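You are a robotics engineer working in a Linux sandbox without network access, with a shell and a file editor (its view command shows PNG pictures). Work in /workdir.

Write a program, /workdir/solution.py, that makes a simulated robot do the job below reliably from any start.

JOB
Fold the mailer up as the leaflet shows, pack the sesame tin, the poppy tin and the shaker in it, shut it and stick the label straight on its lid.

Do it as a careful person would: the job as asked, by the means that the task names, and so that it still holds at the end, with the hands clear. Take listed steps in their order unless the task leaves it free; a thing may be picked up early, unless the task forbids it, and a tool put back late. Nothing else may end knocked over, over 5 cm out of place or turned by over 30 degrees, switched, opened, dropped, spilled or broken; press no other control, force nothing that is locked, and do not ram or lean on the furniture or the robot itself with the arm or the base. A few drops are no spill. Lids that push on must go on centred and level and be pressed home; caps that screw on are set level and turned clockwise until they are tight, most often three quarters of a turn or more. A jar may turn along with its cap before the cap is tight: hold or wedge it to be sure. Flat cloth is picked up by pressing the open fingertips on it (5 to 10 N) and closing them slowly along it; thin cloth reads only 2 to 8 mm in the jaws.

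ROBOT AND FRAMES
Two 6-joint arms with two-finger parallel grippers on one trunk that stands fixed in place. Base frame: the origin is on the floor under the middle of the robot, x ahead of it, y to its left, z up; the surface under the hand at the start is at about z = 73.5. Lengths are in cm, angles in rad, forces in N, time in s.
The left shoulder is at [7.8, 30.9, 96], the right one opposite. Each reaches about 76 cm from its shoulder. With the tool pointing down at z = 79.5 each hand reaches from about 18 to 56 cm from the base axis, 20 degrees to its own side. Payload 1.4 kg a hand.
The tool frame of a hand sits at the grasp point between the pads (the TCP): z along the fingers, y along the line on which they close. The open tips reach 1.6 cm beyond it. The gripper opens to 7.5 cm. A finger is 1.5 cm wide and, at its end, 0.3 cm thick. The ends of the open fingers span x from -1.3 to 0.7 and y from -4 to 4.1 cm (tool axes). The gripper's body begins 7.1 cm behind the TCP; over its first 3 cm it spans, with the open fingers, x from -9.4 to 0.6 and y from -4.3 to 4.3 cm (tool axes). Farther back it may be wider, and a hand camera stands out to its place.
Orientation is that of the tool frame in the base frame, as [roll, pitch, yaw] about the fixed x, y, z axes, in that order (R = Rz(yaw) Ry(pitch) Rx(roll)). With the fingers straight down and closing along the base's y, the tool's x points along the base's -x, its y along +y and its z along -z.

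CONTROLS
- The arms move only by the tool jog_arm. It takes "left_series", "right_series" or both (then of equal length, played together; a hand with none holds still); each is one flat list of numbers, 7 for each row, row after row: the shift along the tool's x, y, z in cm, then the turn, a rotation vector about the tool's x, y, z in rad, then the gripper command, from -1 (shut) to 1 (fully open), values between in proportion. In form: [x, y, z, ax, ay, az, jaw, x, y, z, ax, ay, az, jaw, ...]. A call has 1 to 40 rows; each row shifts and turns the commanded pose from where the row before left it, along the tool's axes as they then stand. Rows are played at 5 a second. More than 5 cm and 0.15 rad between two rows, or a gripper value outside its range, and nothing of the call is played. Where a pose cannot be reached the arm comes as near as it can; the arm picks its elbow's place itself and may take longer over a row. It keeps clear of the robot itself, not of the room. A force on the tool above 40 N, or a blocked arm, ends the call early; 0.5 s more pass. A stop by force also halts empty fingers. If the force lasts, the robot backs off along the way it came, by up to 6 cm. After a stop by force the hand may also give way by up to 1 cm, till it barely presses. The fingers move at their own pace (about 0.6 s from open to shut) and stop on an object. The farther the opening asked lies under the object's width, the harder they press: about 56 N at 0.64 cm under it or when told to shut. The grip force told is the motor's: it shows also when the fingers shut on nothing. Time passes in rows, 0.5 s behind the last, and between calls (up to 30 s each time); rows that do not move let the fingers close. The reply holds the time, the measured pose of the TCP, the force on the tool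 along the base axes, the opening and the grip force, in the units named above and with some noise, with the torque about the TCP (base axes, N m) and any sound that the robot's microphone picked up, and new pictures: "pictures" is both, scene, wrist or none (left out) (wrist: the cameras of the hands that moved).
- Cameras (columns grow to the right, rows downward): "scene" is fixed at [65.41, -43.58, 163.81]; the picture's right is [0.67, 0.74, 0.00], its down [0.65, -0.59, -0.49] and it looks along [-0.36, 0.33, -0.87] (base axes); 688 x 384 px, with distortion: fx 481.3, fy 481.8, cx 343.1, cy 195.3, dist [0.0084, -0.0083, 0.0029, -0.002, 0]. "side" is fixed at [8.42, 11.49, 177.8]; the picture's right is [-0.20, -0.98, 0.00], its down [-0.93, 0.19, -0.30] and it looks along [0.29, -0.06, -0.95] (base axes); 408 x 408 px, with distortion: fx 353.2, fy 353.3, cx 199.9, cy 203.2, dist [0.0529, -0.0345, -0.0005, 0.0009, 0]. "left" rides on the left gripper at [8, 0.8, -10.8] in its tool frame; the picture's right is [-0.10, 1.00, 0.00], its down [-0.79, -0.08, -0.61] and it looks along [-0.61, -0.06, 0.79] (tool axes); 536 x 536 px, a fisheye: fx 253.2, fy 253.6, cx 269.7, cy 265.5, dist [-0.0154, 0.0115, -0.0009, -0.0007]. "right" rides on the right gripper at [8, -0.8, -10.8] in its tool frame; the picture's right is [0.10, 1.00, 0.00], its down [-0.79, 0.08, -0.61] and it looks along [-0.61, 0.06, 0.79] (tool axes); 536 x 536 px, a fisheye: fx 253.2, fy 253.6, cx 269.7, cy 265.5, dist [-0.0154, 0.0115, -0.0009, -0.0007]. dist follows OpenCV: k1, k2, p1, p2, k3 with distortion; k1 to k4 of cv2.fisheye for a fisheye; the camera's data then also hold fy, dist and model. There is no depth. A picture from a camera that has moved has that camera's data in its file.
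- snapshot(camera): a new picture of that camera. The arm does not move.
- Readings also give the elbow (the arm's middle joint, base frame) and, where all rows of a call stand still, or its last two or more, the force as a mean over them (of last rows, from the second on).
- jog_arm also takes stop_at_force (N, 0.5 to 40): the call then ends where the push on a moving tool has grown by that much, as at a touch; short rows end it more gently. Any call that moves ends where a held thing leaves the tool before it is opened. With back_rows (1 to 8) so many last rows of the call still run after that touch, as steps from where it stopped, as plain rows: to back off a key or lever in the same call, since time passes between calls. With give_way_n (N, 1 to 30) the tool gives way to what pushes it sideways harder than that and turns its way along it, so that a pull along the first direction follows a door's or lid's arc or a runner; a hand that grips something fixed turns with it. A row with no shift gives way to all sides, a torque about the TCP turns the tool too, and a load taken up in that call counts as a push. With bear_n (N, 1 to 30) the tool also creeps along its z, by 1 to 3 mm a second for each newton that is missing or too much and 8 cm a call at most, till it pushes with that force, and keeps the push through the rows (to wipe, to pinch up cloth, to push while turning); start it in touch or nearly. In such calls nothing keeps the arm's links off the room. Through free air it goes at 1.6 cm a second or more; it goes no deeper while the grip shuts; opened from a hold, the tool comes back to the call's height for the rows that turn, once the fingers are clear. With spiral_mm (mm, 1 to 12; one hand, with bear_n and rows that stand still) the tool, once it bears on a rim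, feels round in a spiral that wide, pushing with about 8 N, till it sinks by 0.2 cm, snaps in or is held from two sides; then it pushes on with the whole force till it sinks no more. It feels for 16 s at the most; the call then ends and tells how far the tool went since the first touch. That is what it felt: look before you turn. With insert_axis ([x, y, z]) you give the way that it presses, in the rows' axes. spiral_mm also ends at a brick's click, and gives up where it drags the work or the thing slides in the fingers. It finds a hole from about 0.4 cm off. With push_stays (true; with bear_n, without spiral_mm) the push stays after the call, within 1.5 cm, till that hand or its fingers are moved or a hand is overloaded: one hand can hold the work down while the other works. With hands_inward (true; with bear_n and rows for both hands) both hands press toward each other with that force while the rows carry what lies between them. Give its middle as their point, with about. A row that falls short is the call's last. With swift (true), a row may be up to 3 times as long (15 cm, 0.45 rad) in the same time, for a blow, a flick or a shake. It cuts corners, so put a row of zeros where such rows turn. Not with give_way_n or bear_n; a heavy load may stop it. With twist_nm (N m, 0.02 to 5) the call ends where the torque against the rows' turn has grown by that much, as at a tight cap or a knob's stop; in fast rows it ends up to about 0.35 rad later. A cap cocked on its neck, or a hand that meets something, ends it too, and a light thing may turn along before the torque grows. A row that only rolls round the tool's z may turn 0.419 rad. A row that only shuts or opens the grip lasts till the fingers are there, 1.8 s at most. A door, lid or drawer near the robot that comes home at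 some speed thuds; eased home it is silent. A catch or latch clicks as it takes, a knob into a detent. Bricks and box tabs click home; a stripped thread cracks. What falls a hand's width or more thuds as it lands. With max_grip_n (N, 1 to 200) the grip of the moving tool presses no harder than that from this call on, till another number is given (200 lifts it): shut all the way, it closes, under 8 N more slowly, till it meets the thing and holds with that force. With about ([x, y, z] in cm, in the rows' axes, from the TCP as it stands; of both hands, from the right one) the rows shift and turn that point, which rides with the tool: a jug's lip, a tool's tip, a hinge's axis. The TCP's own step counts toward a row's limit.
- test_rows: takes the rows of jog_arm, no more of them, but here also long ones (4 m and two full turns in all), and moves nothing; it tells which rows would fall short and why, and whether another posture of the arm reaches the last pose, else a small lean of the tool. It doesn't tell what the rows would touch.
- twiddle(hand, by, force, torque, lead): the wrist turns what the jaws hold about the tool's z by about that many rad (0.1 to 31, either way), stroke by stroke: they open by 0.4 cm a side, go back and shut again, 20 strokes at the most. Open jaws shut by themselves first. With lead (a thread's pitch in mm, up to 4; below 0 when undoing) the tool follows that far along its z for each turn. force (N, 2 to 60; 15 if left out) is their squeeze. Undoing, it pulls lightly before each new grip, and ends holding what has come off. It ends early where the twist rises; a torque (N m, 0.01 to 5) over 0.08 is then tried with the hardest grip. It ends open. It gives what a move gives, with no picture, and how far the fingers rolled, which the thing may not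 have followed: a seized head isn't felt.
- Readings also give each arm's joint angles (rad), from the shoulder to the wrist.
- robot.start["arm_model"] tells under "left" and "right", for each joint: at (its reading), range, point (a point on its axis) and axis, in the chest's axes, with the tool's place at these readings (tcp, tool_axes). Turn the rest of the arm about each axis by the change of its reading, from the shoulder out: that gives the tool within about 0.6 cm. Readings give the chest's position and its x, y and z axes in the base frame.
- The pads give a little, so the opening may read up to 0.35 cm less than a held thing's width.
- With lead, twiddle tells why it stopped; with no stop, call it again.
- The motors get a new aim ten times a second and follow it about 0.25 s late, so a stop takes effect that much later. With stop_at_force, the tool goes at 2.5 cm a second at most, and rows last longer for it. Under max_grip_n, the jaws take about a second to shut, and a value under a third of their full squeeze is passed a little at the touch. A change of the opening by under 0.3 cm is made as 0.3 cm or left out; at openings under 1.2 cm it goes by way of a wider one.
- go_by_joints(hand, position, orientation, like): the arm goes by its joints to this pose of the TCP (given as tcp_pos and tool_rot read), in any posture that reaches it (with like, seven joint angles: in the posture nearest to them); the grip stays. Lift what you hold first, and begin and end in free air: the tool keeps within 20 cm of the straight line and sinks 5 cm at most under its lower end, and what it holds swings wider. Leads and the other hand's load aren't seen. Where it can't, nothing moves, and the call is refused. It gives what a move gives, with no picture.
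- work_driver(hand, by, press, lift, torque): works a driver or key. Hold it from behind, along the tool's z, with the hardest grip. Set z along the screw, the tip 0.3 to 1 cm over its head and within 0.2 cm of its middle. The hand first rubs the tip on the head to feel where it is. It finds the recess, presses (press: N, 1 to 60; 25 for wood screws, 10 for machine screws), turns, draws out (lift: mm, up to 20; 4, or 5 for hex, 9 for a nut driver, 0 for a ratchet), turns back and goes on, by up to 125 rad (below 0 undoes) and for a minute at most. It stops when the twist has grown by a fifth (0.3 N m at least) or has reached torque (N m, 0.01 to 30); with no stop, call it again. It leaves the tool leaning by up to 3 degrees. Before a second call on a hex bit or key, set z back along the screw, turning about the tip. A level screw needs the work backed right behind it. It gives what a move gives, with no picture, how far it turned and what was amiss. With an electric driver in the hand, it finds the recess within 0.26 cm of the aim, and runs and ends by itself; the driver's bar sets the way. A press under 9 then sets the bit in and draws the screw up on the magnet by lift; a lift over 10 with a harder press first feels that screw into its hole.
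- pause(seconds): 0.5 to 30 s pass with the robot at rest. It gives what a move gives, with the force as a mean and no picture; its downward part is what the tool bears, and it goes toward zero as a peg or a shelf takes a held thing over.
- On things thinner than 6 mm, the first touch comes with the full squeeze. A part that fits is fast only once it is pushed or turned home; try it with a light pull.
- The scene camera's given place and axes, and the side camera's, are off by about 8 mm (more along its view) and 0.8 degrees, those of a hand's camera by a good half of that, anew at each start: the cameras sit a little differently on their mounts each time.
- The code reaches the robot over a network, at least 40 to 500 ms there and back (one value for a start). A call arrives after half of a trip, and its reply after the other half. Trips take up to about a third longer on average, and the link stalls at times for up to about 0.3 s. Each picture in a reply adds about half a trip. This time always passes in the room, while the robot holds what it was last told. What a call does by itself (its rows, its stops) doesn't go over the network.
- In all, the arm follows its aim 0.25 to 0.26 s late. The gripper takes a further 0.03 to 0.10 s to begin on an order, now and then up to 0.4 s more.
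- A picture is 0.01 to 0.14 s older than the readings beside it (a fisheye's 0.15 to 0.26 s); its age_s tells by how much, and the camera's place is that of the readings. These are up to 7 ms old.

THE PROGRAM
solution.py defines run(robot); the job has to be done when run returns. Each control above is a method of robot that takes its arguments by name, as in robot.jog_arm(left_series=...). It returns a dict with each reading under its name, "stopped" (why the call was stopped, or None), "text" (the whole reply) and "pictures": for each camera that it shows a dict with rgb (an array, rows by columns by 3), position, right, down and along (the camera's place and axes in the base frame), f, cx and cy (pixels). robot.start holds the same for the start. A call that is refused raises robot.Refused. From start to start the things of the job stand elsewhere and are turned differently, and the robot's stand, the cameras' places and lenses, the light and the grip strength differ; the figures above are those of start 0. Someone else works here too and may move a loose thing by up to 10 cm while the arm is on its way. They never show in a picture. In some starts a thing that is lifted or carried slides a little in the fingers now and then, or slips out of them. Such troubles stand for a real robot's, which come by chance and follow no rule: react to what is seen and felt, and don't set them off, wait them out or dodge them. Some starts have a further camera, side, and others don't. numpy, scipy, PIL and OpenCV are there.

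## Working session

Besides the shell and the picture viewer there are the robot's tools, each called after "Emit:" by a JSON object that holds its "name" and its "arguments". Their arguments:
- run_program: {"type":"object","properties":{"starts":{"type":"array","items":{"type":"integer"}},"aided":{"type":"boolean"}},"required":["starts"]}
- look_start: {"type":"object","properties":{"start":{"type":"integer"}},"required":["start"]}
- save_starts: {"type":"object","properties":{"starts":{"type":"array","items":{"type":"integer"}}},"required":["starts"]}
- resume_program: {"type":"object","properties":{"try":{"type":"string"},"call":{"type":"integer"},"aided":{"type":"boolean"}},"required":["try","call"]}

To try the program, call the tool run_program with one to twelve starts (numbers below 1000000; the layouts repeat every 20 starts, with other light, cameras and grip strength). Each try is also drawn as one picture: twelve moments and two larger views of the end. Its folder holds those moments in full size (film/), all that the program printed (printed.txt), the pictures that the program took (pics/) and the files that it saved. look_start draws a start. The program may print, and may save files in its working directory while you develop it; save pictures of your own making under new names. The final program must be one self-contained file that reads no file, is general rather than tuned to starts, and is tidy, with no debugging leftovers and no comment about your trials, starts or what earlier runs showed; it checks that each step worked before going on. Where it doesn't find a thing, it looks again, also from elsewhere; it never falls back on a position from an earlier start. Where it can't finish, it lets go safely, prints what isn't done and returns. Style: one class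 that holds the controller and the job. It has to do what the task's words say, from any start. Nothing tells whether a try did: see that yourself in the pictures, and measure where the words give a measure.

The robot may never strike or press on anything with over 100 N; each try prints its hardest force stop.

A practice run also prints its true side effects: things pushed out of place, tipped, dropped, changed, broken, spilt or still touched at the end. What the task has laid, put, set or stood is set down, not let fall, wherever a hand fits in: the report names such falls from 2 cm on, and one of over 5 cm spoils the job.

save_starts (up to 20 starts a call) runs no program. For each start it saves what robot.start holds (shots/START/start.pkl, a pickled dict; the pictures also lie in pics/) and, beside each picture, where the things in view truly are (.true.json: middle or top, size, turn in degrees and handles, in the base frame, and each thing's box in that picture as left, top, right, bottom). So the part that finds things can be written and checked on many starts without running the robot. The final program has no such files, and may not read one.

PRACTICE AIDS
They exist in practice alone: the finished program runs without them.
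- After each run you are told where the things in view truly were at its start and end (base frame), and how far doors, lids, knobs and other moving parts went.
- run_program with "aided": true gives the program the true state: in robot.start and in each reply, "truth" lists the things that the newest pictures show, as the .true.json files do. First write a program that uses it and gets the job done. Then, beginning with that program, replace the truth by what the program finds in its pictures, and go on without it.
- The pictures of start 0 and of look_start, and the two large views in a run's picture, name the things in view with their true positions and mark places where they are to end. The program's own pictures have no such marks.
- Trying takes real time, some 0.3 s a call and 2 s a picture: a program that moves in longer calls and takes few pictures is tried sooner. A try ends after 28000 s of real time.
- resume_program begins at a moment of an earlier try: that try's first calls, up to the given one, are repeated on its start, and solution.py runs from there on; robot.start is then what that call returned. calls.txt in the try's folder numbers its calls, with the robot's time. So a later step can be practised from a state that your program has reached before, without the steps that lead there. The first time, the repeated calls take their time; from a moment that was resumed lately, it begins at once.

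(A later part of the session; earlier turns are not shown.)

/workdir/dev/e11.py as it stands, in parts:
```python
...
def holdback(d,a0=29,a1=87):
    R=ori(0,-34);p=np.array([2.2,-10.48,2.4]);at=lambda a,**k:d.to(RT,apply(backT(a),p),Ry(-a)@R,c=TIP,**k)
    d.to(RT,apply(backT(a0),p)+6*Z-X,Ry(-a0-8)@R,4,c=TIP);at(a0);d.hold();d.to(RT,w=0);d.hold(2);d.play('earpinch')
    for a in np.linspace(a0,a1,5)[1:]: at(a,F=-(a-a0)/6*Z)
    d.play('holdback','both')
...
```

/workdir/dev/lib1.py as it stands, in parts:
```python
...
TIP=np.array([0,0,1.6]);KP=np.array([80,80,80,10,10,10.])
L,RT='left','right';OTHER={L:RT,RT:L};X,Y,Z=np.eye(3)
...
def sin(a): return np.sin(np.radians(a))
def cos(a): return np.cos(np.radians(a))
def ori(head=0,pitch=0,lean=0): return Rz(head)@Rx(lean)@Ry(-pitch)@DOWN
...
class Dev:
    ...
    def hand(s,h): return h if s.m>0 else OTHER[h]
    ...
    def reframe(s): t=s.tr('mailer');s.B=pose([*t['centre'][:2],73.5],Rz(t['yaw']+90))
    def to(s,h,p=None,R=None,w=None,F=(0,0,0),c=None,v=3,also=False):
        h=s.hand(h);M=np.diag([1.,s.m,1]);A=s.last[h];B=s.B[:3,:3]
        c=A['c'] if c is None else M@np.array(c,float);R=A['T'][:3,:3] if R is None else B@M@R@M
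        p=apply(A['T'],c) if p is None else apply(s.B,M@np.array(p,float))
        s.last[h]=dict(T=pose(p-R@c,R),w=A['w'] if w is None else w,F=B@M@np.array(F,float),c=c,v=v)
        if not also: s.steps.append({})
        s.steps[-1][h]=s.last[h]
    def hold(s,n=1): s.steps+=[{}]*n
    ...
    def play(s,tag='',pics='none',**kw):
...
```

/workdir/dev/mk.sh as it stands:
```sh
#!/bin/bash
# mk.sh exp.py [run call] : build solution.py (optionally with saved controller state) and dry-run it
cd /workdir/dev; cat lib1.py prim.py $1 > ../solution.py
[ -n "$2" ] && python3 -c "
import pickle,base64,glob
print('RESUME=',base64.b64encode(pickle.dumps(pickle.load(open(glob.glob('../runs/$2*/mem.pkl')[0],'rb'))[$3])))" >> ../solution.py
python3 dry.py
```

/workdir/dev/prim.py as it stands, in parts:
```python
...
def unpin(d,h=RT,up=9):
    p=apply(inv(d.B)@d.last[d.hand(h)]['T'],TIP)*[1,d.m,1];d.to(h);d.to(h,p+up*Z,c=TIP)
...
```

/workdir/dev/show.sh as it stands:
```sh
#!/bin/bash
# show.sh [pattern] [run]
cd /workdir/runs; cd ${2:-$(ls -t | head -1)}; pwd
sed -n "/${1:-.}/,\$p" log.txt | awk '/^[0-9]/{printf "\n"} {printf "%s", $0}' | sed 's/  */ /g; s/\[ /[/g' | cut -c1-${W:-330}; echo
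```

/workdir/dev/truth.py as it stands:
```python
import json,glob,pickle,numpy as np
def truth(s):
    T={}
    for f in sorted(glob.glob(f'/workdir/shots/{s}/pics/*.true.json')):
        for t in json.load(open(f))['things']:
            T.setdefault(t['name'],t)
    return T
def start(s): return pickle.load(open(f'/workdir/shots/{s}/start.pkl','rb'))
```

```bash
cd /workdir/dev; cat prim.py; cat e7.py; cat e11.py; cat pv.py
```

```text
def tilted(head,tilt,toward): return Rz(toward)@Ry(-tilt)@Rz(head-toward)@DOWN
def pin(d,p,R,w=0,F=14,z=.28,h=RT,up=9):
    p=np.array([*p,z]);d.to(h,p+up*Z,R,w,c=TIP);d.to(h,p+1.2*Z);d.to(h,p,v=.6);d.to(h,F=-F*Z)
def unpin(d,h=RT,up=9):
    p=apply(inv(d.B)@d.last[d.hand(h)]['T'],TIP)*[1,d.m,1];d.to(h);d.to(h,p+up*Z,c=TIP)
def arc(d,hinge,out,r,angles,v=2,h=L,lift=.28,R=None):
    hinge=np.array([*hinge,0.]);out=np.array([*out,0.])
    for a in angles: d.to(h,hinge+r*(cos(a)*out+sin(a)*Z)+.28*Z+lift*(sin(a)*out-cos(a)*Z),R,v=v)
def W(d,p): return apply(inv(d.B),p)
def WR(d,R): return d.B[:3,:3].T@R
def stage(d,name,q,tilt=30):
    t=d.tr(name);p=np.array(t['centre']);p[2]=73.5+2.0;q=np.array([*q,p[2]]);az=lambda p:np.degrees(np.arctan2(p[1]-30,p[0]-6))
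    c=[-.6,0,0];p[2]+=.1;q[2]+=.1
    d.to(L,W(d,p+9*Z),WR(d,ori(az(p),tilt)),7.5,c=c,v=4);d.to(L,W(d,p),v=2);d.hold();d.to(L,w=3);d.hold(2);d.to(L,W(d,p+7*Z));d.to(L,W(d,q+7*Z),WR(d,ori(az(q),tilt)));d.to(L,W(d,q),v=1.5);d.hold();d.to(L,w=7.5);d.hold();d.to(L,W(d,q+9*Z));d.play('stage')
def slide(d,to,u=2,v=12.5,F=4,mu=.8):
    R=tilted(-60,12,-55)
    def both(p,**k): d.to(L,p,R,0,c=TIP,**k);d.m=-1;d.to(L,p,R,0,c=TIP,also=True,**k);d.m=1
    p=np.array([u,v,.28]);both(p+9*Z);both(p+Z);both(p,v=.6);both(p,F=-F*Z);d.play('press')
    d.B=pose([to[0],to[1],73.5],Rz(to[2]))
    for k in range(3):
        for d.m in(1,-1):
            e=(p-d.loc(L))*[1,1,0];n=np.linalg.norm(e);d.to(L,F=-F*Z+mu*F*e/max(n,.5),also=d.m<0)
        for d.m in(1,-1):
            e=(p-d.loc(L))*[1,1,0];n=np.linalg.norm(e);d.to(L,p,R,F=-F*Z+mu*F*e/max(n,.5),v=1,also=d.m<0)
        d.m=1;d.play('drag')
    both(p);both(p+9*Z);d.play('up');d.reframe()
def wingT(a,b,lam=0): return pose([5.65,0,.14],Ry(-a))@pose([5.8,0,0],Ry(-lam))@pose([0,9.73,0],Rx(b))
def both(d,p=None,R=None,w=None,**k):
    d.m=1;d.to(L,p,R,w,**k);d.m=-1;d.to(L,p,R,w,also=True,**k);d.m=1
def tilt(d,u,hinge,a,R,z=3,v=17.2,shift=0,**k):
    T=pose([hinge+shift,0,0],Ry(a))@pose([-hinge,0,0]);both(d,apply(T,[u,v,z]),T[:3,:3]@R,c=TIP,**k)
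def lift(d,hinge,out,reach,R,side,F=10,w=4,hold=16,top=46,T=1.5):
    out=np.array([*out,0.]);c=[0,side*w/2,1.6];o=np.array([*hinge,0.]);p=o+reach*out
    d.to(L,p+out+7*Z,R,w,c=c)
    for k in range(3):
        d.to(L,p+out+1.5*Z);d.to(L,p+.8*out,v=.5);d.to(L,F=-3*Z);d.to(L,p,F=-3*Z-2*out,v=.4);d.to(L,F=-5*Z-F*out);d.to(RT,F=-hold*Z+.3*F*out,also=True);d.play('push')
        q=d.loc(L);d.to(L,F=-2*Z-F*out);d.to(L,F=-F*out)
        for t in np.linspace(0,1,19)[1:]:
            a=top*(.6*t+.4*t*t);r=cos(a)*out+sin(a)*Z;d.to(L,o+reach*r,F=-F*(1-.3*t)*r+(.7+T*t)*(cos(a)*Z-sin(a)*out))
        d.play('up');e=d.loc(L)-q+reach*out;ang=np.degrees(np.arctan2(e[2],e@out));rr=np.hypot(e[2],e@out);d.log('ang',round(ang),round(rr-reach,1))
        d.to(L,o+(reach+.7)*r);d.to(RT,F=-hold*Z,also=True);d.to(L,p+1.5*out+3*Z)
        if rr>reach-.7 and ang>25: return True
def flat(d,hinge,out,reach,Rf,side,w=3,tag='',F=6,pics='none'):
    out=np.array([*out,0.]);c=[0,side*w/2,1.6];o=np.array([*hinge,0.]);r=reach-1.3
    at=lambda a,z=.28:o+(r*cos(a)+.3*sin(a))*out+(z+r*sin(a)-.3*cos(a))*Z
    d.to(L,o+(reach+.8)*out+.2*Z,Rf(28),w,c=c);d.to(L,o+(reach-.6)*out+.3*Z,v=1)
    for a in(20,40,60,80,100,120,140,160): d.to(L,at(a),Rf(np.interp(a,[20,100],[28,12])),F=2*(cos(a)*Z-sin(a)*out))
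    d.to(L,at(180),F=-2*Z);d.to(L,F=-F*Z);d.play('flat '+tag,pics)
    for a in(150,120,90,70): d.to(L,at(a,.6))
    d.to(L,o+3*out+9*Z);d.play('free');d.reframe()
def sides(d):
    both(d,[1,21,9],ori(0,5,-8));d.play('look','wrist')
    for d.m in(-1,1):
        pin(d,(0,-3),ori(0,10,15),F=16);d.play('pin');d.reframe()
        lift(d,(0,17.2),(0,1),5.8,ori(0,0,-8),1)
        flat(d,(0,17.1),(0,1),5.7,lambda b:ori(0,3,-b),1,tag='side')
        unpin(d);d.to(RT,[0,-20,10])
def beta(d):
    R=ori(0,48);both(d,[2.5,17.2,9],R,6,c=TIP);both(d,[2.5,17.2,2]);d.hold();both(d,w=0);d.hold(2);d.play('pinch')
    for a in(15,30,45,60,78): tilt(d,2.5,5.65,a,R,z=2-a/90,shift=-a/7,F=-3*Z+3*Y)
    d.play('tilt','scene')
    for a in(45,30,15,0): tilt(d,2.5,5.65,a,R,z=2,shift=-a/7)
    d.play('back');both(d,w=3);R=ori(0,-16);both(d,[-1,17.2,2],R);both(d,w=0);d.hold(2)
    for a in(15,30,45,60,78): tilt(d,-1,-5.65,-a,R,z=2-a/90,shift=a/7,F=-3*Z+3*Y)
    d.play('tilt','scene')
    d.B=pose([41.5,8,73.5],Rz(20))
    for a in(45,30,15,0): tilt(d,-1,-5.65,-a,R,z=2+a/60,shift=-3+a/9)
    d.hold();d.to(RT,w=3);d.to(RT,R=ori(0,10));d.to(RT,w=0);d.hold(2);d.to(RT,[-1,-17.2,2]);d.to(L,[-1,17.2,2],also=True);d.hold();d.to(RT,w=4);d.to(RT,[-2,-17.2,10]);d.play('back','both');d.reframe()
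def frontT(a): return pose([-5.65,0,.14],Ry(a-90))
def holdfront(d,a=50,v=2.5,g=40):
    R=frontT(a)[:3,:3]@ori(90,g);e=lambda b,r:apply(frontT(b),[0,v,r]);up=frontT(a)[:3,2]
    p=e(30,5.75)-3*up;d.to(RT,p+4*up-X,R,6,c=[0,3,1.6]);d.to(RT,p-X);d.to(RT,p,v=1);d.to(RT,e(a,2.75),v=1);d.to(RT,e(a,2.5),w=0,c=TIP);d.hold(2);d.play('holdfront','both')
def back(d):
    holdfront(d);d.to(L,w=4);d.to(L,[-2,17.2,10],ori(0,10));d.play('letgo');d.reframe();v=5.5
    O=lambda a:ori(0,np.interp(a,[30,90],[7,-4]),np.interp(a,[95,150],[-64,-30]))
    d.to(L,[11,20,10],O(30),0,c=TIP);d.to(L,[11.5,17,1.8]);d.to(L,[11.5,8,1.8]);d.to(L,[11,v,2]);d.to(RT,F=-6*Z,also=True);d.play('under','scene')
    def at(r,a,k=1,P=.3):
        T=k*np.interp(a,[35,75,175],[0,.35,.7])/r*100;n=np.array([-sin(a),0,cos(a)]);e=np.array([cos(a),0,sin(a)]);F=T*n-P*T*e
        d.to(L,np.array([5.65,v,.2])+r*e-.5*n,O(a),F=F,v=1.5);return F
    for A in(((5.8,40),(5.8,55)),((5.8,70),(5.6,85)),((5.4,100),(5.3,115)),((5.2,128),(5.1,140))):
        for r,a in A: F=at(r,a);d.to(RT,F=-6*Z-.6*F*X,also=True)
        d.play('fold')
    d.snap('scene');at(5.1,140,P=.6);d.to(RT,also=True);d.to(RT,w=2.5);d.play('open');T=frontT(45);d.to(RT,apply(T,[0,-4,9]));d.to(RT,[-10,-20,14],ori(40,30));d.play('out','scene')
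    at(5,155,P=.4);at(5,172,P=.1);d.play('press','scene')
    for r,a,k in((5,155,.7),(5,135,.4),(5.3,115,0),(6,95,0),(7,70,0)): at(r,a,k,.6)
    d.to(L,[9,19,10],O(30));d.play('free','both')
def probe(d):
    for R,y,z in((ori(0),0,85),(ori(0),-3,85),(ori(0),-6,85),(ori(90),-4,90),(ori(90),-4,76),(ori(90),-4,79),(ori(90),-4,84)):
        lo,hi=8,32
        for i in range(6):
            x=(lo+hi)/2;A=d.cmd[RT];rows=[]
            for T in(pose([34,y,z],R),pose([x,y,z],R)): D=inv(A)@T;A=T;rows+=[*D[:3,3],*rvec(D[:3,:3]),-1]
            t=d.robot.test_rows(right_series=[float(v) for v in rows])['text'];d.n+=1
            if 'short by' in t: lo=x;why=t
            else: hi=x
        print(R[0,0].round(),y,z,hi,why[:150],file=open('res.txt','a'))
def job(d):
    unpin(d);d.to(RT,[0,-20,10]);d.play()
    if hasattr(d.robot,'test_rows'): probe(d)
    beta(d);back(d)
def need(d,name,lo,cam='scene'):
    if not any(t['name']=='mailer '+name for t in d.r['truth']): d.snap(cam)
    t=[t for t in d.r['truth'] if t['name']=='mailer '+name]
    if t and t[0]['now']<lo and hasattr(d.robot,'test_rows'): d.snap('scene');raise Stop
def backears(d):
    for d.m in(1,-1):
        pin(d,(8,-5),ori(0,10,15),F=16);d.play('pin');d.reframe()
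        lift(d,(8,10.48),(0,1),5.32,ori(0,0,-8),1,F=8,T=.8)
        flat(d,(8,10.48),(0,1),5.32,lambda b:ori(0,3,-b),1,tag='ear')
        unpin(d);d.to(RT,[8,-12,10])
    d.m=1
def backT(a): return pose([5.65,0,.14],Ry(-a))
def baseT(a): return pose([5.65,0,.14],Ry(a))@pose([-5.65,0,-.14])
def tipped(d,rest):
    if not hasattr(d.robot,'test_rows'): return rest
    t=d.tr('mailer');d.B=pose([*t['centre'][:2],73.5],Rz(t['yaw']+90))@pose([-5.65+5.65*cos(t['tilt']),0,0]);return t['tilt']
def earbeta(d,p0=-21,p1=59):
    R=ori(0,p0);p=np.array([2.8,10.48,2.3]);at=lambda a,up=0,**k:d.to(L,apply(backT(a),p)+up*Z,Ry(-a)@R,c=TIP,**k)
    d.to(L,apply(backT(0),p+6*Z),ori(0,-10),4,c=TIP);at(0);d.hold();d.to(L,w=0);d.hold(2);d.play('pinch')
    for a in np.linspace(0,p1-p0,6)[1:]: at(a,F=-a/12*Z)
    d.hold(22);d.play('earbeta')
    for a in(60,45,30,15,0): at(a)
    at(0,F=-2*Z);d.play('free','scene')
def front(d,s0,to=(35,4,0),v=2.5,r=3.6):
    def at(s,A,r=r,**k): T=pose(apply(baseT(s),[-5.65,0,.14]),Ry(A-90));d.to(RT,apply(T,[0,v,r]),T[:3,:3]@ori(90,35),c=TIP,**k)
    e=lambda s:apply(baseT(s),[-11.4,v,.14]);R=ori(90,35);c=[0,3,1.6]
    d.to(RT,[-4,-14,18],ori(60,25),6,c=c);d.to(RT,e(s0)+[-1.2,0,2.5],R);d.to(RT,e(s0)+[-1.2,0,-2.2],v=2)
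    for s in(s0,50,60,72): d.to(RT,e(s)-2.2*Z,v=1.2)
    d.play('pushed','scene');d.to(RT,e(72)-2.3*Z+.3*X,w=0,c=TIP);d.hold(3);d.play('grab')
    if d.r['right_width']<.1 and hasattr(d.robot,'test_rows'): d.snap('scene');raise Stop
    d.to(L,w=3);d.hold(3);d.to(L,[10,11,9],ori(0,-8));d.to(L,[9,24,14],ori(0,10));at(85,95,F=-7*Z+2*X);at(97,105,F=-10*Z+4*X);d.hold(20);d.play('over','scene')
    at(70,88);at(45,85);at(22,85);at(0,88,F=-3*Z);d.play('down')
    d.B=pose([to[0],to[1],73.5],Rz(to[2]));at(0,70)
    for A in(90,110,125,139): at(0,A,F=-A/14*Z)
    d.hold();d.play('roll','both');d.reframe()
    def press(a,T=0,off=0,phi=0,r=4.3): n=np.array([-sin(a),0,-cos(a)]);d.to(L,np.array([-5.65-r*cos(a),9,.14+r*sin(a)])+(.35+off)*n,ori(-25,14,-13),0,c=TIP,F=T*np.array([sin(phi),0,-cos(phi)]),v=2)
    press(135,off=5);press(135,off=1);press(135);press(137,14,phi=18);at(0,139,F=-2*Z,also=True);d.play('take')
    press(143,18,phi=15);at(0,139,w=2.5,also=True);at(0,132,r=7.5);d.play('out');d.to(RT,[-3,-8,12],ori(90,25))
    press(152,24,phi=10);d.hold(12);d.play('press')
    press(135,10,phi=20);press(115,5,phi=30);press(95,off=.5);press(85,off=2);d.to(L,[-9,15,9],ori(-60,20));d.play('free','scene');d.reframe();need(d,'front wall',70)
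def holdwall(d,v=-5):
    p=np.array([-5.65,v,3]);R=ori(90,25);d.to(RT,p-6*R[:,2],R,4,c=TIP);d.to(RT,p);d.hold();d.to(RT,w=0);d.hold(2);d.to(RT,F=-5*Z)
def letwall(d):
    d.to(RT);d.to(RT,w=3);d.hold(3);d.to(RT,[-5.65,-8,9]);d.to(RT,[-4,-18,12],ori(40,15))
def frontears(d):
    for d.m in(1,-1):
        holdwall(d)
        if d.m>0: d.B=pose([38.5,4,73.5]);d.to(RT,[-5.65,-5,3.2],ori(90,25),v=1);d.to(RT,[-5.65,-5,3],F=-5*Z)
        d.play('hold');d.reframe()
        n=lambda e:np.array([cos(e),-sin(e),0]);at=lambda e:np.array([-5.65+3.5*sin(e),10.48+3.5*cos(e),3.2])-1.3*n(e)
        d.to(L,at(-25)+6*Z,ori(-60,20),0,c=TIP);d.to(L,at(-25))
        for e in range(0,176,25): d.to(L,at(e),F=(1+e/40)*n(e),v=1.2)
        d.hold(10);d.play('sweep')
        for e in(140,110,80): d.to(L,at(e)+(175-e)/50*Z)
        d.to(L,at(80)+7*Z);letwall(d);d.play('free');d.reframe()
    d.m=1
def ridge(a,r=5.79): return np.array([0,10.83+r*cos(a),.14+r*sin(a)])
def raiseside(d):
    R=ori(0,30);p=np.array([-.5,17.1,2.6]);d.to(L,p-7*R[:,2],R,4,c=TIP);d.to(L,p);d.hold();d.to(L,w=0);d.hold(2)
    for a in(15,30,45,60,75,90): d.to(L,ridge(a)+[-.5,.5*cos(a),2.5+.3*sin(a)],F=-a/18*Y,v=1.2)
    d.play('raise','both')
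    for a in(70,50): d.to(L,ridge(a)+[-.5,.5*cos(a),2.5+.3*sin(a)])
    d.to(L,w=4);d.hold(3);d.to(L,ridge(45)+[-.5,-2,4],w=7.5);d.to(L,[-3,13,11]);d.play('free','scene')
def holdback(d,a0=29,a1=87):
    R=ori(0,-34);p=np.array([2.2,-10.48,2.4]);at=lambda a,**k:d.to(RT,apply(backT(a),p),Ry(-a)@R,c=TIP,**k)
    d.to(RT,apply(backT(a0),p)+6*Z-X,Ry(-a0-8)@R,4,c=TIP);at(a0);d.hold();d.to(RT,w=0);d.hold(2);d.play('earpinch')
    for a in np.linspace(a0,a1,5)[1:]: at(a,F=-(a-a0)/6*Z)
    d.play('holdback','both')
def roll(d,u=-.5,P=30):
    def at(y,z,w,lean,**k): d.to(L,[u,y,z],ori(0,P,-lean),w,c=[0,w/2,1.6],**k)
    at(18,8,7.5,42);at(16,2,7.5,42);at(14.2,2.7,7.5,42,v=1);at(13,3.2,7.5,42,F=-2*Y);at(11.9,3.2,7.5,42,F=-4*Y);at(11,3.2,7.5,42,F=-5*Y);d.play('upright','both')
    at(11,3.2,5.5,35,F=-4*Y);at(11,2.8,4.3,24,F=-3*Y-Z);at(11,2.6,3.4,13,F=-3*Y-2*Z);d.play('half','both')
    at(11,2.4,2,4,F=-3*Y-2*Z);d.play('more');at(11,2.4,1,0,F=-3*Y-2*Z);d.to(L,w=0,F=-3*Y-2*Z);d.hold(2);d.play('squeeze','both')
    d.to(L,F=-2*Y-12*Z);d.play('press');d.to(L);d.to(L,w=3);d.play('open','both')
def job(d):
    d.to(RT,[6,-22,14]);earbeta(d);front(d,tipped(d,45));frontears(d)
    pin(d,(0,-1),ori(0,20,12),F=16);d.play('pin','scene');d.reframe();raiseside(d);unpin(d);d.play();d.reframe()
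    holdback(d,max(35,d.ang.get('BW',44)));d.reframe();roll(d)
"""pv.py [run] [cam] [idx...] : montage of the program's pictures (cropped for scene)"""
import sys,glob,os,cv2,numpy as np
run=sys.argv[1] if len(sys.argv)>1 and sys.argv[1]!='-' else None
d=glob.glob(f'/workdir/runs/{run}*')[0] if run else max(glob.glob('/workdir/runs/*'),key=os.path.getmtime)
cam=sys.argv[2] if len(sys.argv)>2 else 'scene'
fs=sorted(glob.glob(d+'/film/*.png') if cam=='film' else glob.glob(d+f'/pics/*{cam}.png'))
if len(sys.argv)>3: fs=[fs[int(i)] for i in sys.argv[3:]]
ims=[]
for f in fs:
    im=cv2.imread(f)
    if cam=='scene' and not os.environ.get('FULL'): im=im[20:300,200:560]
    k=(500 if len(fs)>4 else 700)/im.shape[1];im=cv2.resize(im,None,fx=k,fy=k,interpolation=cv2.INTER_CUBIC);cv2.putText(im,os.path.basename(f)[:3],(5,20),0,.6,(0,255,255),2);ims.append(im)
n=3 if len(fs)>4 else min(2,len(fs));ims+=[ims[0]*0]*(-len(ims)%n)
cv2.imwrite('/workdir/dev/v.png',np.vstack([np.hstack(ims[i:i+n]) for i in range(0,len(ims),n)]));print(len(fs))
```

View /workdir/dev/v.png

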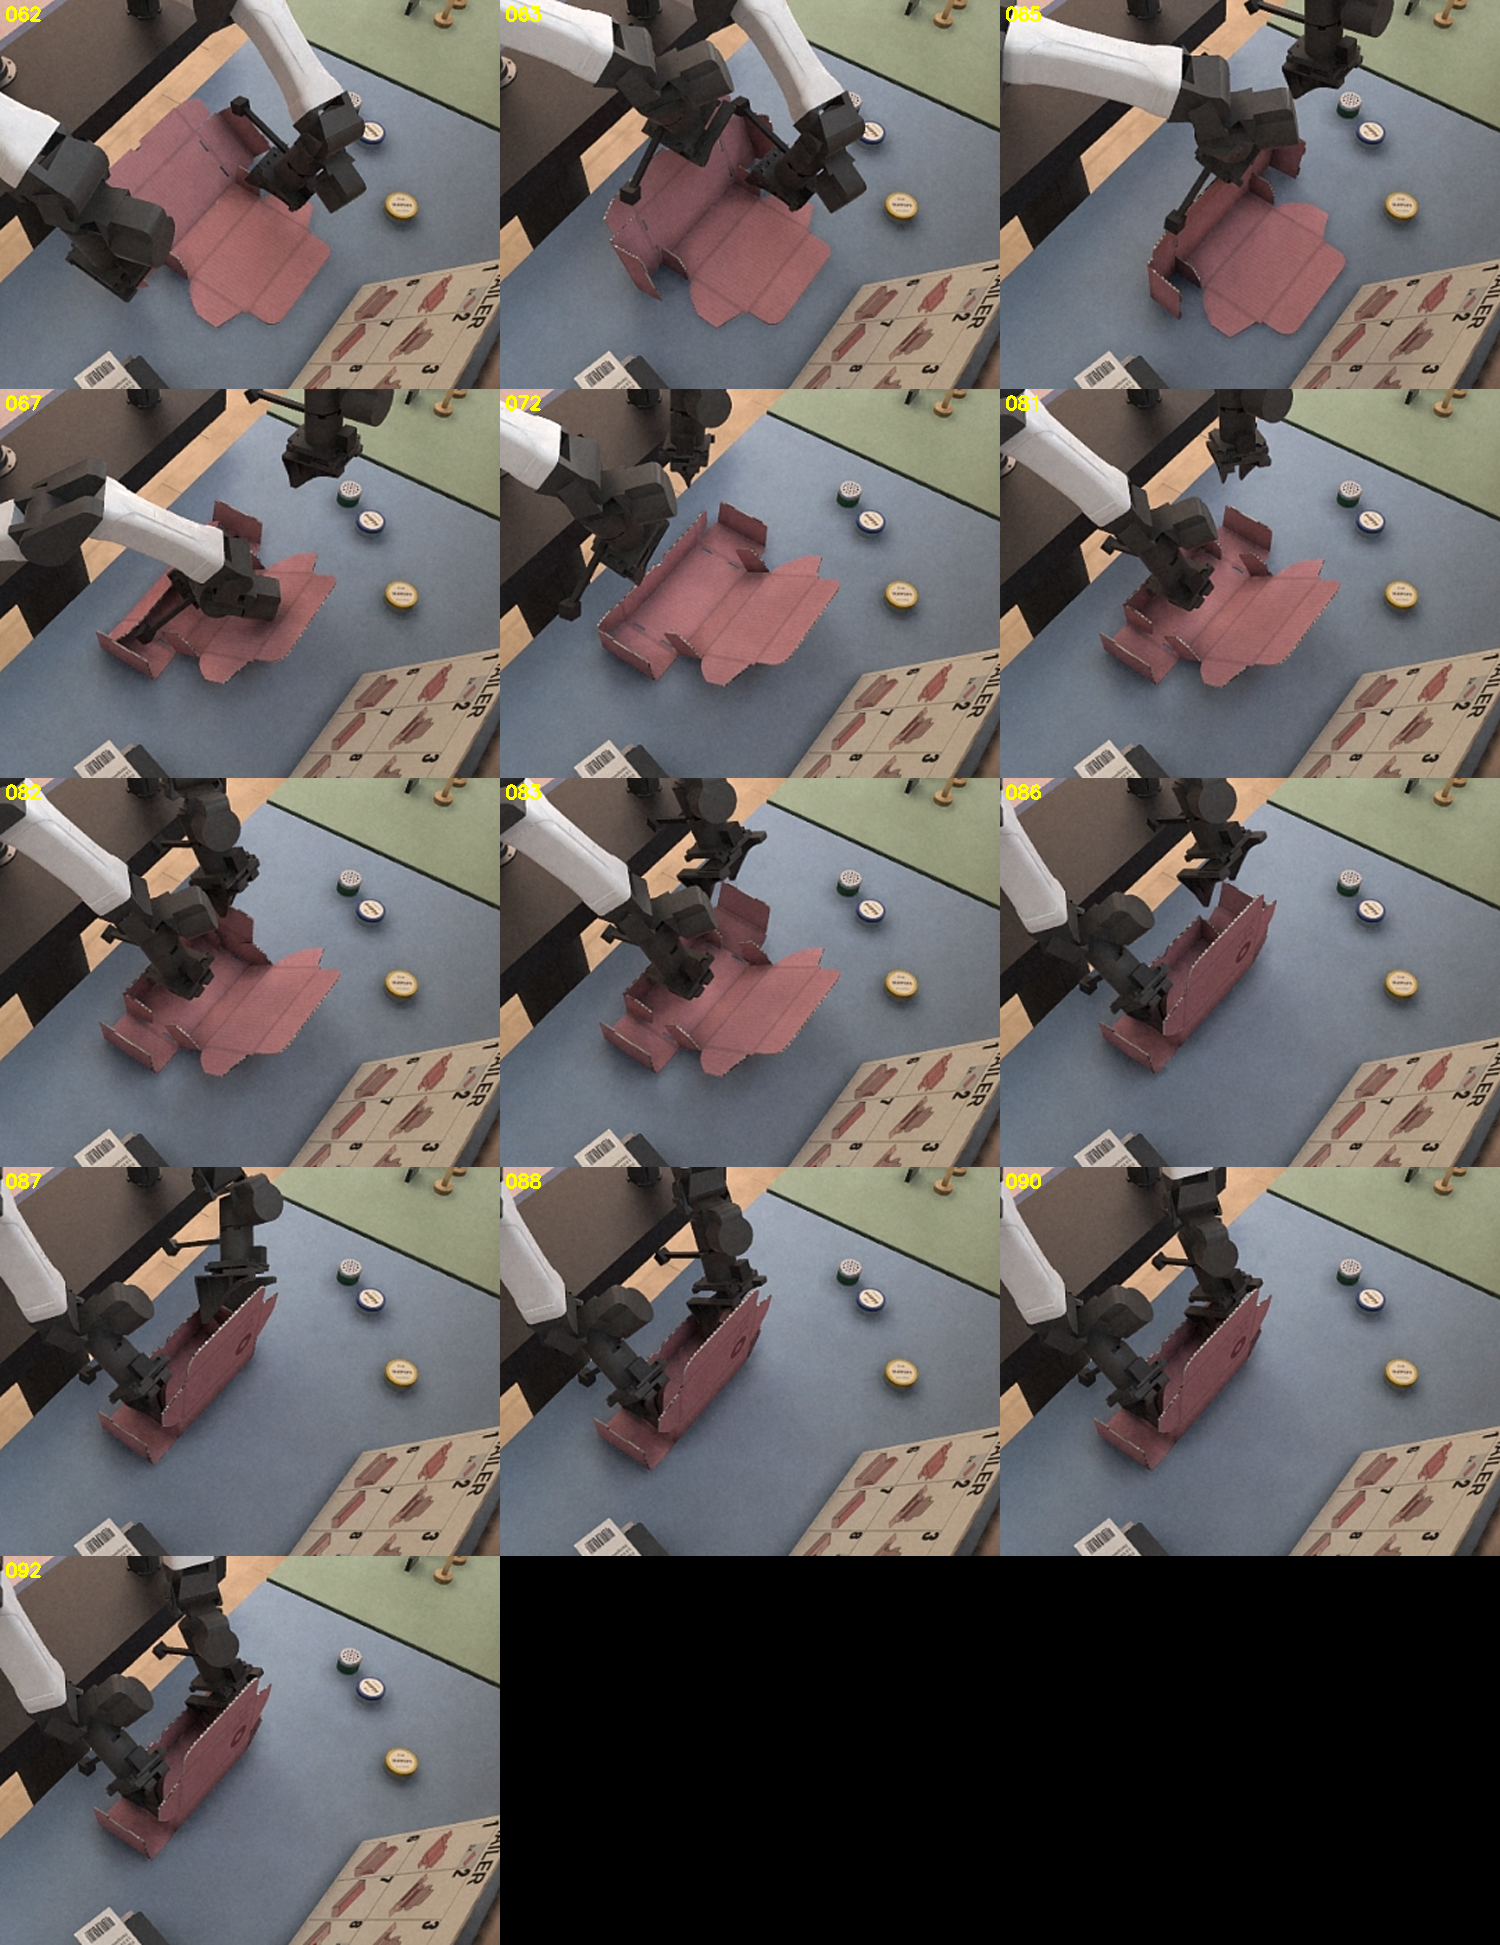

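View /workdir/start0/pics/000_scene.png

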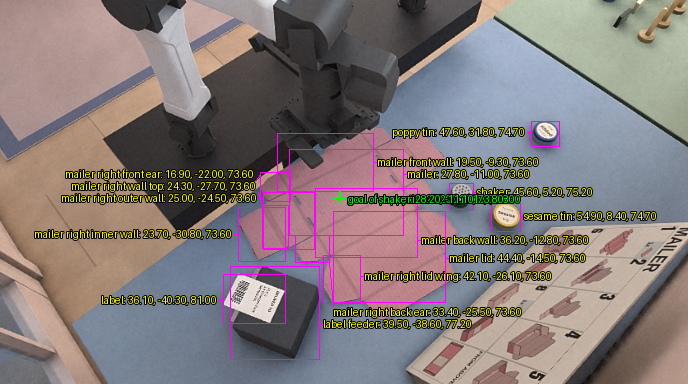

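```bash
cd /workdir/dev; ./show.sh . 033_start16 | cut -c1-260; cat dry.py
```

```text
/workdir/runs/033_start16

37 pinch t 134 l [8.3 10.4 2.5] e [-0.1 -0.1 0. ] F [-4 1 0] w 0.2 r [5.7 -22.1 13.8] e [-0.3 -0.1 -0.2] F [2 1 -1] w 3.0 LBE=90 M=[33.1,3.1,73.7]-1/0
38 earbeta t 142 l [3.6 10. 3.6] e [-0.3 -0.5 0.3] F [1 1 9] w 0.2 BW=80 LBE=87 M=[32.9,3.2,73.7]0/0
39 free t 146 l [8.4 10.5 2.5] e [-0. -0. 0.1] F [-2 0 3] w 0.2 BW=38 LBE=90 M=[34.4,3.2,77.2]-1/38
40 pushed t 153 r [-0.5 2.1 13.9] e [-0.8 -0.4 -0.2] F [-4 -3 -2] w 6.0 BW=68 FW=1 LOW=1 M=[36.8,3.1,78.9]-1/68
41 grab t 154 r [1.7 2.4 13.8] e [1. -0.1 -0.2] F [4 2 0] w 0.2 BW=70 FW=16 M=[36.8,3.1,79.1]-1/71
42 over t 162 l [8.9 23.9 13.9] e [-0.1 -0.1 -0.1] F [2 0 0] w 3.0 r [9.8 2.3 14. ] e [1.8 -0.2 -0.8] F [-4 1 8] w 0.2 BW=92 FW=8 LBE=89 LOW=-1 M=[42.0,3.2,79.3]-2/92
43 down t 165 r [-5.7 2.6 3.8] e [0. 0.1 0. ] F [1 2 6] w 0.2 BW=44 FW=83 LOW=0 M=[33.2,3.4,74.0]0/3 ROW=1
44 roll t 169 r [-3.8 2.3 2. ] e [-0.9 -0.2 -0.5] F [-10 -4 11] w 0.2 BW=36 FW=139 LFE=-4 M=[34.9,4.1,73.6]2/0 RFE=-4 ROW=0
45 take t 173 l [-2.7 9.3 3. ] e [0. 0.3 -0.4] F [-5 -1 10] w 0.0 r [-3.3 2.4 2.1] e [-0.3 -0.1 -0.4] F [14 7 -2] w 0.2 BW=34 FW=140 LFE=-7 M=[35.1,4.1,73.6]2/0 RFE=-7
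46 out t 174 l [-2.6 9.3 2.7] e [-0.2 0.3 -0.3] F [-5 0 15] w 0.0 r [-0.8 2.5 5.4] e [-0.2 0. -0.3] F [-8 -5 -1] w 2.5 BW=35 FW=143 L=-1 LFE=-13 RFE=-13
47 press t 179 l [-2.3 9.3 2.2] e [-0.3 0.3 -0.2] F [-5 0 20] w 0.0 r [-3.5 -8.2 11.6] e [-0.5 -0.2 -0.4] F [2 1 0] w 2.5 FW=150 LFE=-32 M=[35.1,4.2,73.6]2/0 RFE=-32
48 free t 182 l [-9.3 15. 8.7] e [-0.3 -0. -0.3] F [3 -2 0] w 0.0 FW=88 LFE=-13 M=[35.5,4.2,73.7]1/0 RFE=-13
49 hold t 186 r [-6.4 -5.4 2.7] e [-0.7 -0.4 -0.3] F [-4 -1 8] w 0.2 BW=38 FW=91 M=[37.5,4.0,73.6]0/0
50 sweep t 193 l [-4.9 8.2 3.1] e [-0.8 1.1 -0.1] F [6 4 4] w 0.0 LFE=172 M=[37.0,4.2,73.6]3/0
51 free t 198 l [-2.6 12.5 10.1] e [-0.2 0.1 -0.1] F [0 -1 -1] w 0.0 r [-4.1 -18.1 11.8] e [-0.1 -0.1 -0.2] F [3 2 -2] w 3.0 FW=88 LFE=96 M=[37.4,4.2,73.6]1/0
52 hold t 202 l [-6. 5.3 2.8] e [-0.4 0.3 -0.2] F [-6 3 5] w 0.2 FW=91 M=[36.8,4.1,73.6]1/0
53 sweep t 209 r [-4.6 -8. 3.2] e [-0.5 -0.9 0. ] F [7 -1 2] w 0.0 M=[36.3,3.9,73.7]-2/0 RFE=172
54 free t 214 l [-4.2 17.9 12. ] e [-0.2 -0.1 -0. ] F [-2 0 0] w 3.0 r [-2.3 -12.5 10. ] e [0.1 -0.1 -0.2] F [0 1 -1] w 0.0 FW=88 M=[36.4,3.9,73.7]0/0 RFE=96
55 pin t 218 r [-0.5 -1.3 0.6] e [-0.5 -0.3 0.3] F [-3 -4 20] w 0.0 BW=40 M=[36.4,3.9,73.6]0/0
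56 raise t 225 l [-0.6 10.7 9. ] e [-0.1 -0.2 0.2] F [-8 9 2] w 0.2 LBE=92 LFE=103 LIW=-10 LOW=91
57 free t 228 l [-3.3 13.1 10.9] e [-0.3 0.1 -0.1] F [1 0 -2] w 7.5 LBE=89 LFE=96 LIW=31 LOW=43
58 t 230 r [-0.2 -1.2 9.5] e [-0.2 -0.2 0.2] F [0 1 -3] w 0.0 M=[36.4,3.9,73.7]0/0
59 earpinch t 234 r [5.7 -10.5 3.4] e [-0.1 0. 0. ] F [-1 0 0] w 0.2 M=[36.4,3.8,73.7]0/0 RBE=90
60 holdback t 236 r [3.2 -10.2 2.4] e [-0.2 0.3 -0. ] F [3 2 13] w 0.2 M=[36.5,3.8,73.7]-1/0 RBE=88
61 upright t 239 l [-0.8 11.2 3.4] e [-0.3 0.2 0.2] F [-6 10 6] w 7.5 LIW=34 LOW=83 LWT=2 M=[36.7,3.5,73.7]-2/0
62 half t 241 l [-1.4 11.5 2.6] e [-0.9 0.5 0. ] F [-3 7 8] w 5.6 LIW=96 LOW=51 LWT=8 M=[36.6,2.2,73.6]0/0 RBE=92 RFE=101
63 more t 242 l [-1.4 11.4 2.2] e [-0.9 0.4 -0.2] F [-7 6 7] w 5.6 LIW=108 LOW=48
64 squeeze t 244 l [-1.4 11. 2.2] e [-0.9 -0. -0.2] F [-3 3 3] w 5.6 LIW=111 LOW=49 LWT=7
65 press t 245 l [-1.4 11.1 1.9] e [-0.9 0.1 -0.5] F [0 4 9] w 5.6 LIW=116 LOW=46 LWT=6
66 open t 246 l [-1.3 11.3 1.9] e [-0.8 0.3 -0.5] F [0 -1 0] w 5.6 

"""dry run of ../solution.py with a perfect robot: checks limits, table / plate / hand-hand clearance"""
import sys,os,pickle,importlib.util,numpy as np
from scipy.spatial import cKDTree
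from lib1 import *
from truth import start,truth
def cyl(c,ax,r,h,n=12,m=3):
    ax=np.array(ax,float);a=np.cross(ax,[.3,.5,.8]);a/=np.linalg.norm(a);b=np.cross(ax,a)
    return np.array([np.array(c)+r*(np.cos(t)*a+np.sin(t)*b)+z*ax for t in np.linspace(0,6.283,n,endpoint=False) for z in np.linspace(-h,h,m)])
def box(lo,hi,n=4): return np.stack(np.meshgrid(*[np.linspace(a,b,n) for a,b in zip(lo,hi)]),-1).reshape(-1,3)
def parts(h,T,w):
    f=[]
    for z in np.linspace(1.6,-5,12):
        x0=np.interp(-z,[-1.6,1,2.8,3.3,5],[-.4,-3,-6,-8.5,-8.5]);t=.15+.32*(1.6-z)
        f+=[(x,sg*y,z) for x in np.linspace(x0,.6,5) for y in(w/2,min(w/2+t,6)) for sg in(1,-1)]
    q,_=ik(h,T);s=SIGN[h];R1=rot([0,0,-s*q[0]]);R2=R1@rot([0,q[1],0]);R3=R2@rot([0,q[2]-np.pi/2,0]);R4=R3@rot([0,q[3],0])
    P2=np.array([6,30*s,96])+R1@[2,0,0]+R2@[0,0,26.4];P3=P2+R3@[24.5,0,6];W=P3+R4@[7.4,0,0]
    return dict(finger=apply(T,f),body=apply(T,np.r_[box([-9.5,-4.3,-10],[.6,4.3,-6.8]),cyl([-4.4,0,-12],Z,2.9,3)]),cam=apply(T,box([6.5,-1.8+.8*s,-14.2],[10.1,1.8+.8*s,-10.6],3)),
        wrist=np.r_[cyl(W+R4@[0,0,4],R4[:,2],3.2,3.5),cyl(P3,R4[:,1],3.2,3.5),cyl((P2+P3)/2,(P3-P2)/25.2,3,12.6,m=8)])
class Fake:
    class Refused(Exception): pass
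    def __init__(s,n,at=None):
        s.start=at or start(n);s.start.setdefault('truth',list(truth(n).values()));s.r=dict(s.start);s.n=0;s.hist=[]
        s.T={h:pose(s.r[h+'_tcp_pos'],Rot.from_euler('xyz',s.r[h+'_tool_rot']).as_matrix()) for h in HANDS};s.r.update(text='',stopped=None)
    def jog_arm(s,swift=False,**k):
        rows={h:np.reshape(k[h+'_series'],(-1,7)) for h in HANDS if h+'_series' in k};n=len(next(iter(rows.values())));s.n+=1
        for i in range(n):
            for h in rows:
                r=rows[h][i];assert np.linalg.norm(r[:3])<=5*(3 if swift else 1) and np.linalg.norm(r[3:6])<=.15*(3 if swift else 1),r
                s.T[h]=s.T[h]@pose(r[:3],rot(r[3:6]));s.r[h+'_width']=(r[6]+1)*3.75
                s.r[h+'_tcp_pos']=s.T[h][:3,3];s.r[h+'_tool_rot']=Rot.from_matrix(s.T[h][:3,:3]).as_euler('xyz')
        s.r['time']+=n*.2+.7;return dict(s.r)
    def snapshot(s,camera): s.n+=1;return dict(s.r)
    def pause(s,seconds): s.n+=1;return dict(s.r)
def check(now,P):
    w={}
    def note(k,v): w[k]=min(w.get(k,99),v)
    cur=dict(now)
    for row in P[::2]+P[-1:]:
        cur.update(row);G={h:parts(h,cur[h]['C'],cur[h]['w']) for h in HANDS}
        for h in row:
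            for k,p in G[h].items():
                if k!='finger': note(h[0]+k+'-table',parts(h,cur[h]['T'],cur[h]['w'])[k][:,2].min()-73.5)
                note(h[0]+k+'-plate',np.linalg.norm(np.maximum(0,np.c_[p[:,0]-16.2,p[:,2]-86.5,79-p[:,2]]),axis=1).min())
                if k!='cam': note(h[0]+k+'-mast',np.linalg.norm(np.maximum(0,np.c_[p[:,0]-13.1,abs(p[:,1])-8]),axis=1).min())
        for a,p in G[L].items():
            t=cKDTree(p)
            for b,q in G[RT].items(): note(a+'-'+b,t.query(q)[0].min())
    return ' '.join(f'{k}:{v:.1f}' for k,v in w.items() if v<1.3)
if __name__=='__main__':
    sp=importlib.util.spec_from_file_location('sol','/workdir/solution.py');m=importlib.util.module_from_spec(sp);sp.loader.exec_module(m)
    os.makedirs('/tmp/dry',exist_ok=True);os.chdir('/tmp/dry')
    rows=m.Dev.rows;play=m.Dev.play
    def r2(s):
        P=rows(s);sv=dict(s.q),dict(s.drag);s.worst=(9,);C=lambda row:{h:dict(b,C=s.command(h,b)) for h,b in row.items()}
        s.warn=check(C(s.now),[C(r) for r in P]);s.q,s.drag=sv;return P
    def p2(s,tag='',*a,**k):
        r=play(s,tag,*a,**k)
        if s.warn: print(s.n,tag,s.warn)
        return r
    m.Dev.rows=r2;m.Dev.play=p2;true=m.Dev.true;m.Dev.true=lambda s,h:s.now[h]['T'] if hasattr(s,'now') else true(s,h)
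    m.Dev.reframe=lambda s:None;tr=m.Dev.tr;m.Dev.tr=lambda s,n:dict(now=45) if n.startswith('mailer ') else tr(s,n)
    f=Fake(int(sys.argv[1]) if len(sys.argv)>1 else 16);m.run(f);print('calls',f.n,'time',round(f.r['time']));os.system('grep LIMIT log.txt')
```

```bash
cd /workdir/dev; sed '/^def roll/,$d' e11.py > e12.py; cat >> e12.py <<'EOF'
def roll(d,u=-.5,P=30):
    def at(y,z,w,lean,**k): d.to(L,[u,y,z],ori(0,P,-lean),w,c=[0,w/2,1.6],**k)
    def pol(a,r,t,H,**k): at(10.83+r*cos(a)-t*sin(a),.14+r*sin(a)+t*cos(a),7.5,42,F=-H*Y,**k)
    F0=d.last[d.hand(RT)]['F'][2]*Z
    at(19,9,7.5,42);pol(0,7.8,.7,0);pol(0,6.4,.7,2,v=.7);pol(0,6.4,.7,7);d.to(RT,F=F0+4*Y,also=True)
    for a in(5,10,15,20,25,30,35,40): pol(a,6.4,.7,7)
    d.hold(6);d.play('pass1','both')
    pol(25,6.6,.5,2);pol(15,7.8,0,0);pol(6,7.5,0,0);pol(8,5,0,0,v=1);d.play('under')
    for a in(20,35,50,65,78,90): pol(a,np.interp(a,[20,65],[4.8,3.6]),-.2-np.interp(a,[20,50],[.8,0]),a/14,v=1)
    d.hold(5);d.play('upright','both')
    for lean in(42,35,24): at(11,3.6,.8+5.6*sin(lean),lean,F=-5*Y-2*Z)
    d.play('half','both')
    for lean in(13,6): at(11,3.4,.8+6*sin(lean),lean,F=-5*Y-2*Z)
    d.play('more');at(11,3.2,1,0,F=-4*Y-2*Z);d.to(L,w=0,c=TIP,F=-4*Y-2*Z);d.hold(2);d.play('squeeze','both')
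    d.to(L,F=-3*Y-12*Z);d.play('press');d.to(L);d.to(RT,F=F0,also=True);d.to(L,w=3);d.hold(2);d.play('open','both')
def job(d):
    unpin(d);d.play();d.reframe()
    holdback(d,40);d.reframe();roll(d)
EOF
./mk.sh e12.py 033 55
```

```text
65 press lcam-plate:0.4
calls 11 time 27
```

Emit:
{"name": "resume_program", "arguments": {"try": "033_start16", "call": 55, "aided": true}}

```text
start 16: the program ran to its end; ended at 246 s after 11 calls; force stops 0; side effects: gift box right back ear is still touched; gift box right front ear is still touched; gift box left dust is still touched; gift box left back ear is still touched; picture: runs/034_start16/film.png
truly, at the start (base frame, cm): mailer middle [28.3, -1.7, 73.6], turned -89.0 degrees; sesame tin middle [66.3, 25.2, 74.7], turned -146.0 degrees; mailer inside top [28.7, -1.7, 73.8], turned -89.0 degrees; poppy tin middle [54.9, 18.0, 74.7], turned -46.0 degrees; shaker middle [45.6, 27.9, 75.2], turned 151.0 degrees; label middle [48.3, -29.9, 81.0], turned -102.0 degrees; mailer left inner wall middle [27.8, 18.5, 73.6], turned to 0.0 degrees (shut 90.0, open 0.0); mailer left wall top middle [27.9, 15.3, 73.6], turned to 0.0 degrees (shut 90.0, open 0.0); mailer left back ear middle [36.4, 11.5, 73.6], turned to 0.0 degrees (shut 90.0, open 0.0); mailer left outer wall middle [28.0, 12.1, 73.6], turned to 0.0 degrees (shut 90.0, open 0.0); mailer left lid wing middle [45.0, 10.5, 73.6], turned to 0.0 degrees (shut 90.0, open 0.0); mailer right outer wall middle [28.6, -15.4, 73.6], turned to 0.0 degrees (shut 90.0, open 0.0); mailer right front ear middle [20.2, -14.9, 73.6], turned to -0.0 degrees (shut 90.0, open 0.0); mailer front wall middle [19.8, -1.9, 73.6], turned to -0.0 degrees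 (shut 90.0, open 0.0); mailer right wall top middle [28.7, -18.7, 73.6], turned to 0.0 degrees (shut 90.0, open 0.0); mailer left front ear middle [19.6, 11.1, 73.6], turned to -0.0 degrees (shut 90.0, open 0.0)
truly, at the end (base frame, cm): mailer middle [34.4, 4.2, 74.0], turned -85.0 degrees; sesame tin middle [66.3, 25.2, 74.7], turned -146.0 degrees; mailer inside top [34.8, 4.2, 74.2], turned -85.0 degrees; poppy tin middle [54.1, 37.3, 74.7], turned -22.0 degrees; shaker middle [47.3, 41.2, 75.2], turned 170.0 degrees; label middle [48.3, -29.9, 81.0], turned -102.0 degrees; mailer right back ear middle [38.7, -6.0, 76.7], turned to 92.6 degrees (shut 90.0, open 0.0); mailer left back ear middle [37.2, 16.1, 77.4], turned to 59.6 degrees (shut 90.0, open 0.0); mailer left front ear middle [30.2, 14.8, 77.2], turned to 77.0 degrees (shut 90.0, open 0.0); mailer right outer wall middle [35.5, -9.5, 73.7], turned to 2.1 degrees (shut 90.0, open 0.0); mailer left outer wall middle [33.2, 17.9, 74.5], turned to 0.3 degrees (shut 90.0, open 0.0); mailer right front ear middle [31.9, -6.1, 76.5], turned to 103.5 degrees (shut 90.0, open 0.0); mailer right inner wall middle [35.7, -12.7, 77.2], turned to 11.1 degrees (shut 90.0, open 0.0); mailer right wall top middle [35.7, -12.5, 74.0], turned to 75.8 degrees (shut 90.0, open 0.0); mailer left inner wall middle [32.9, 21.3, 77.6], turned to 79.8 degrees (shut 90.0, open 0.0); mailer left wall top middle [32.9, 21.1, 74.7], turned to 9.3 degrees (shut 90.0, open 0.0)
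truly, parts that move: mailer left inner wall turns from 90 (shut) to 0 (open) degrees: 0 at the start, 0 to 142.2 on the way, 79.8 at the end; mailer left wall top turns from 90 (shut) to 0 (open) degrees: 0 at the start, 0 to 9.3 on the way, 9.3 at the end; mailer left back ear turns from 90 (shut) to 0 (open) degrees: 0 at the start, 0 to 113.2 on the way, 59.6 at the end; mailer left outer wall turns from 90 (shut) to 0 (open) degrees: 0 at the start, -5.6 to 9.6 on the way, 0.3 at the end; mailer left lid wing turns from 90 (shut) to 0 (open) degrees: 0 at the start, 0 to 0.4 on the way, 0.4 at the end; mailer right outer wall turns from 90 (shut) to 0 (open) degrees: 0 at the start, 0 to 2.3 on the way, 2.1 at the end; mailer right front ear turns from 90 (shut) to 0 (open) degrees: -0 at the start, -32 to 172 on the way, 103.5 at the end; mailer front wall turns from 90 (shut) to 0 (open) degrees: -0 at the start, -0 to 150 on the way, 89.6 at the end
```

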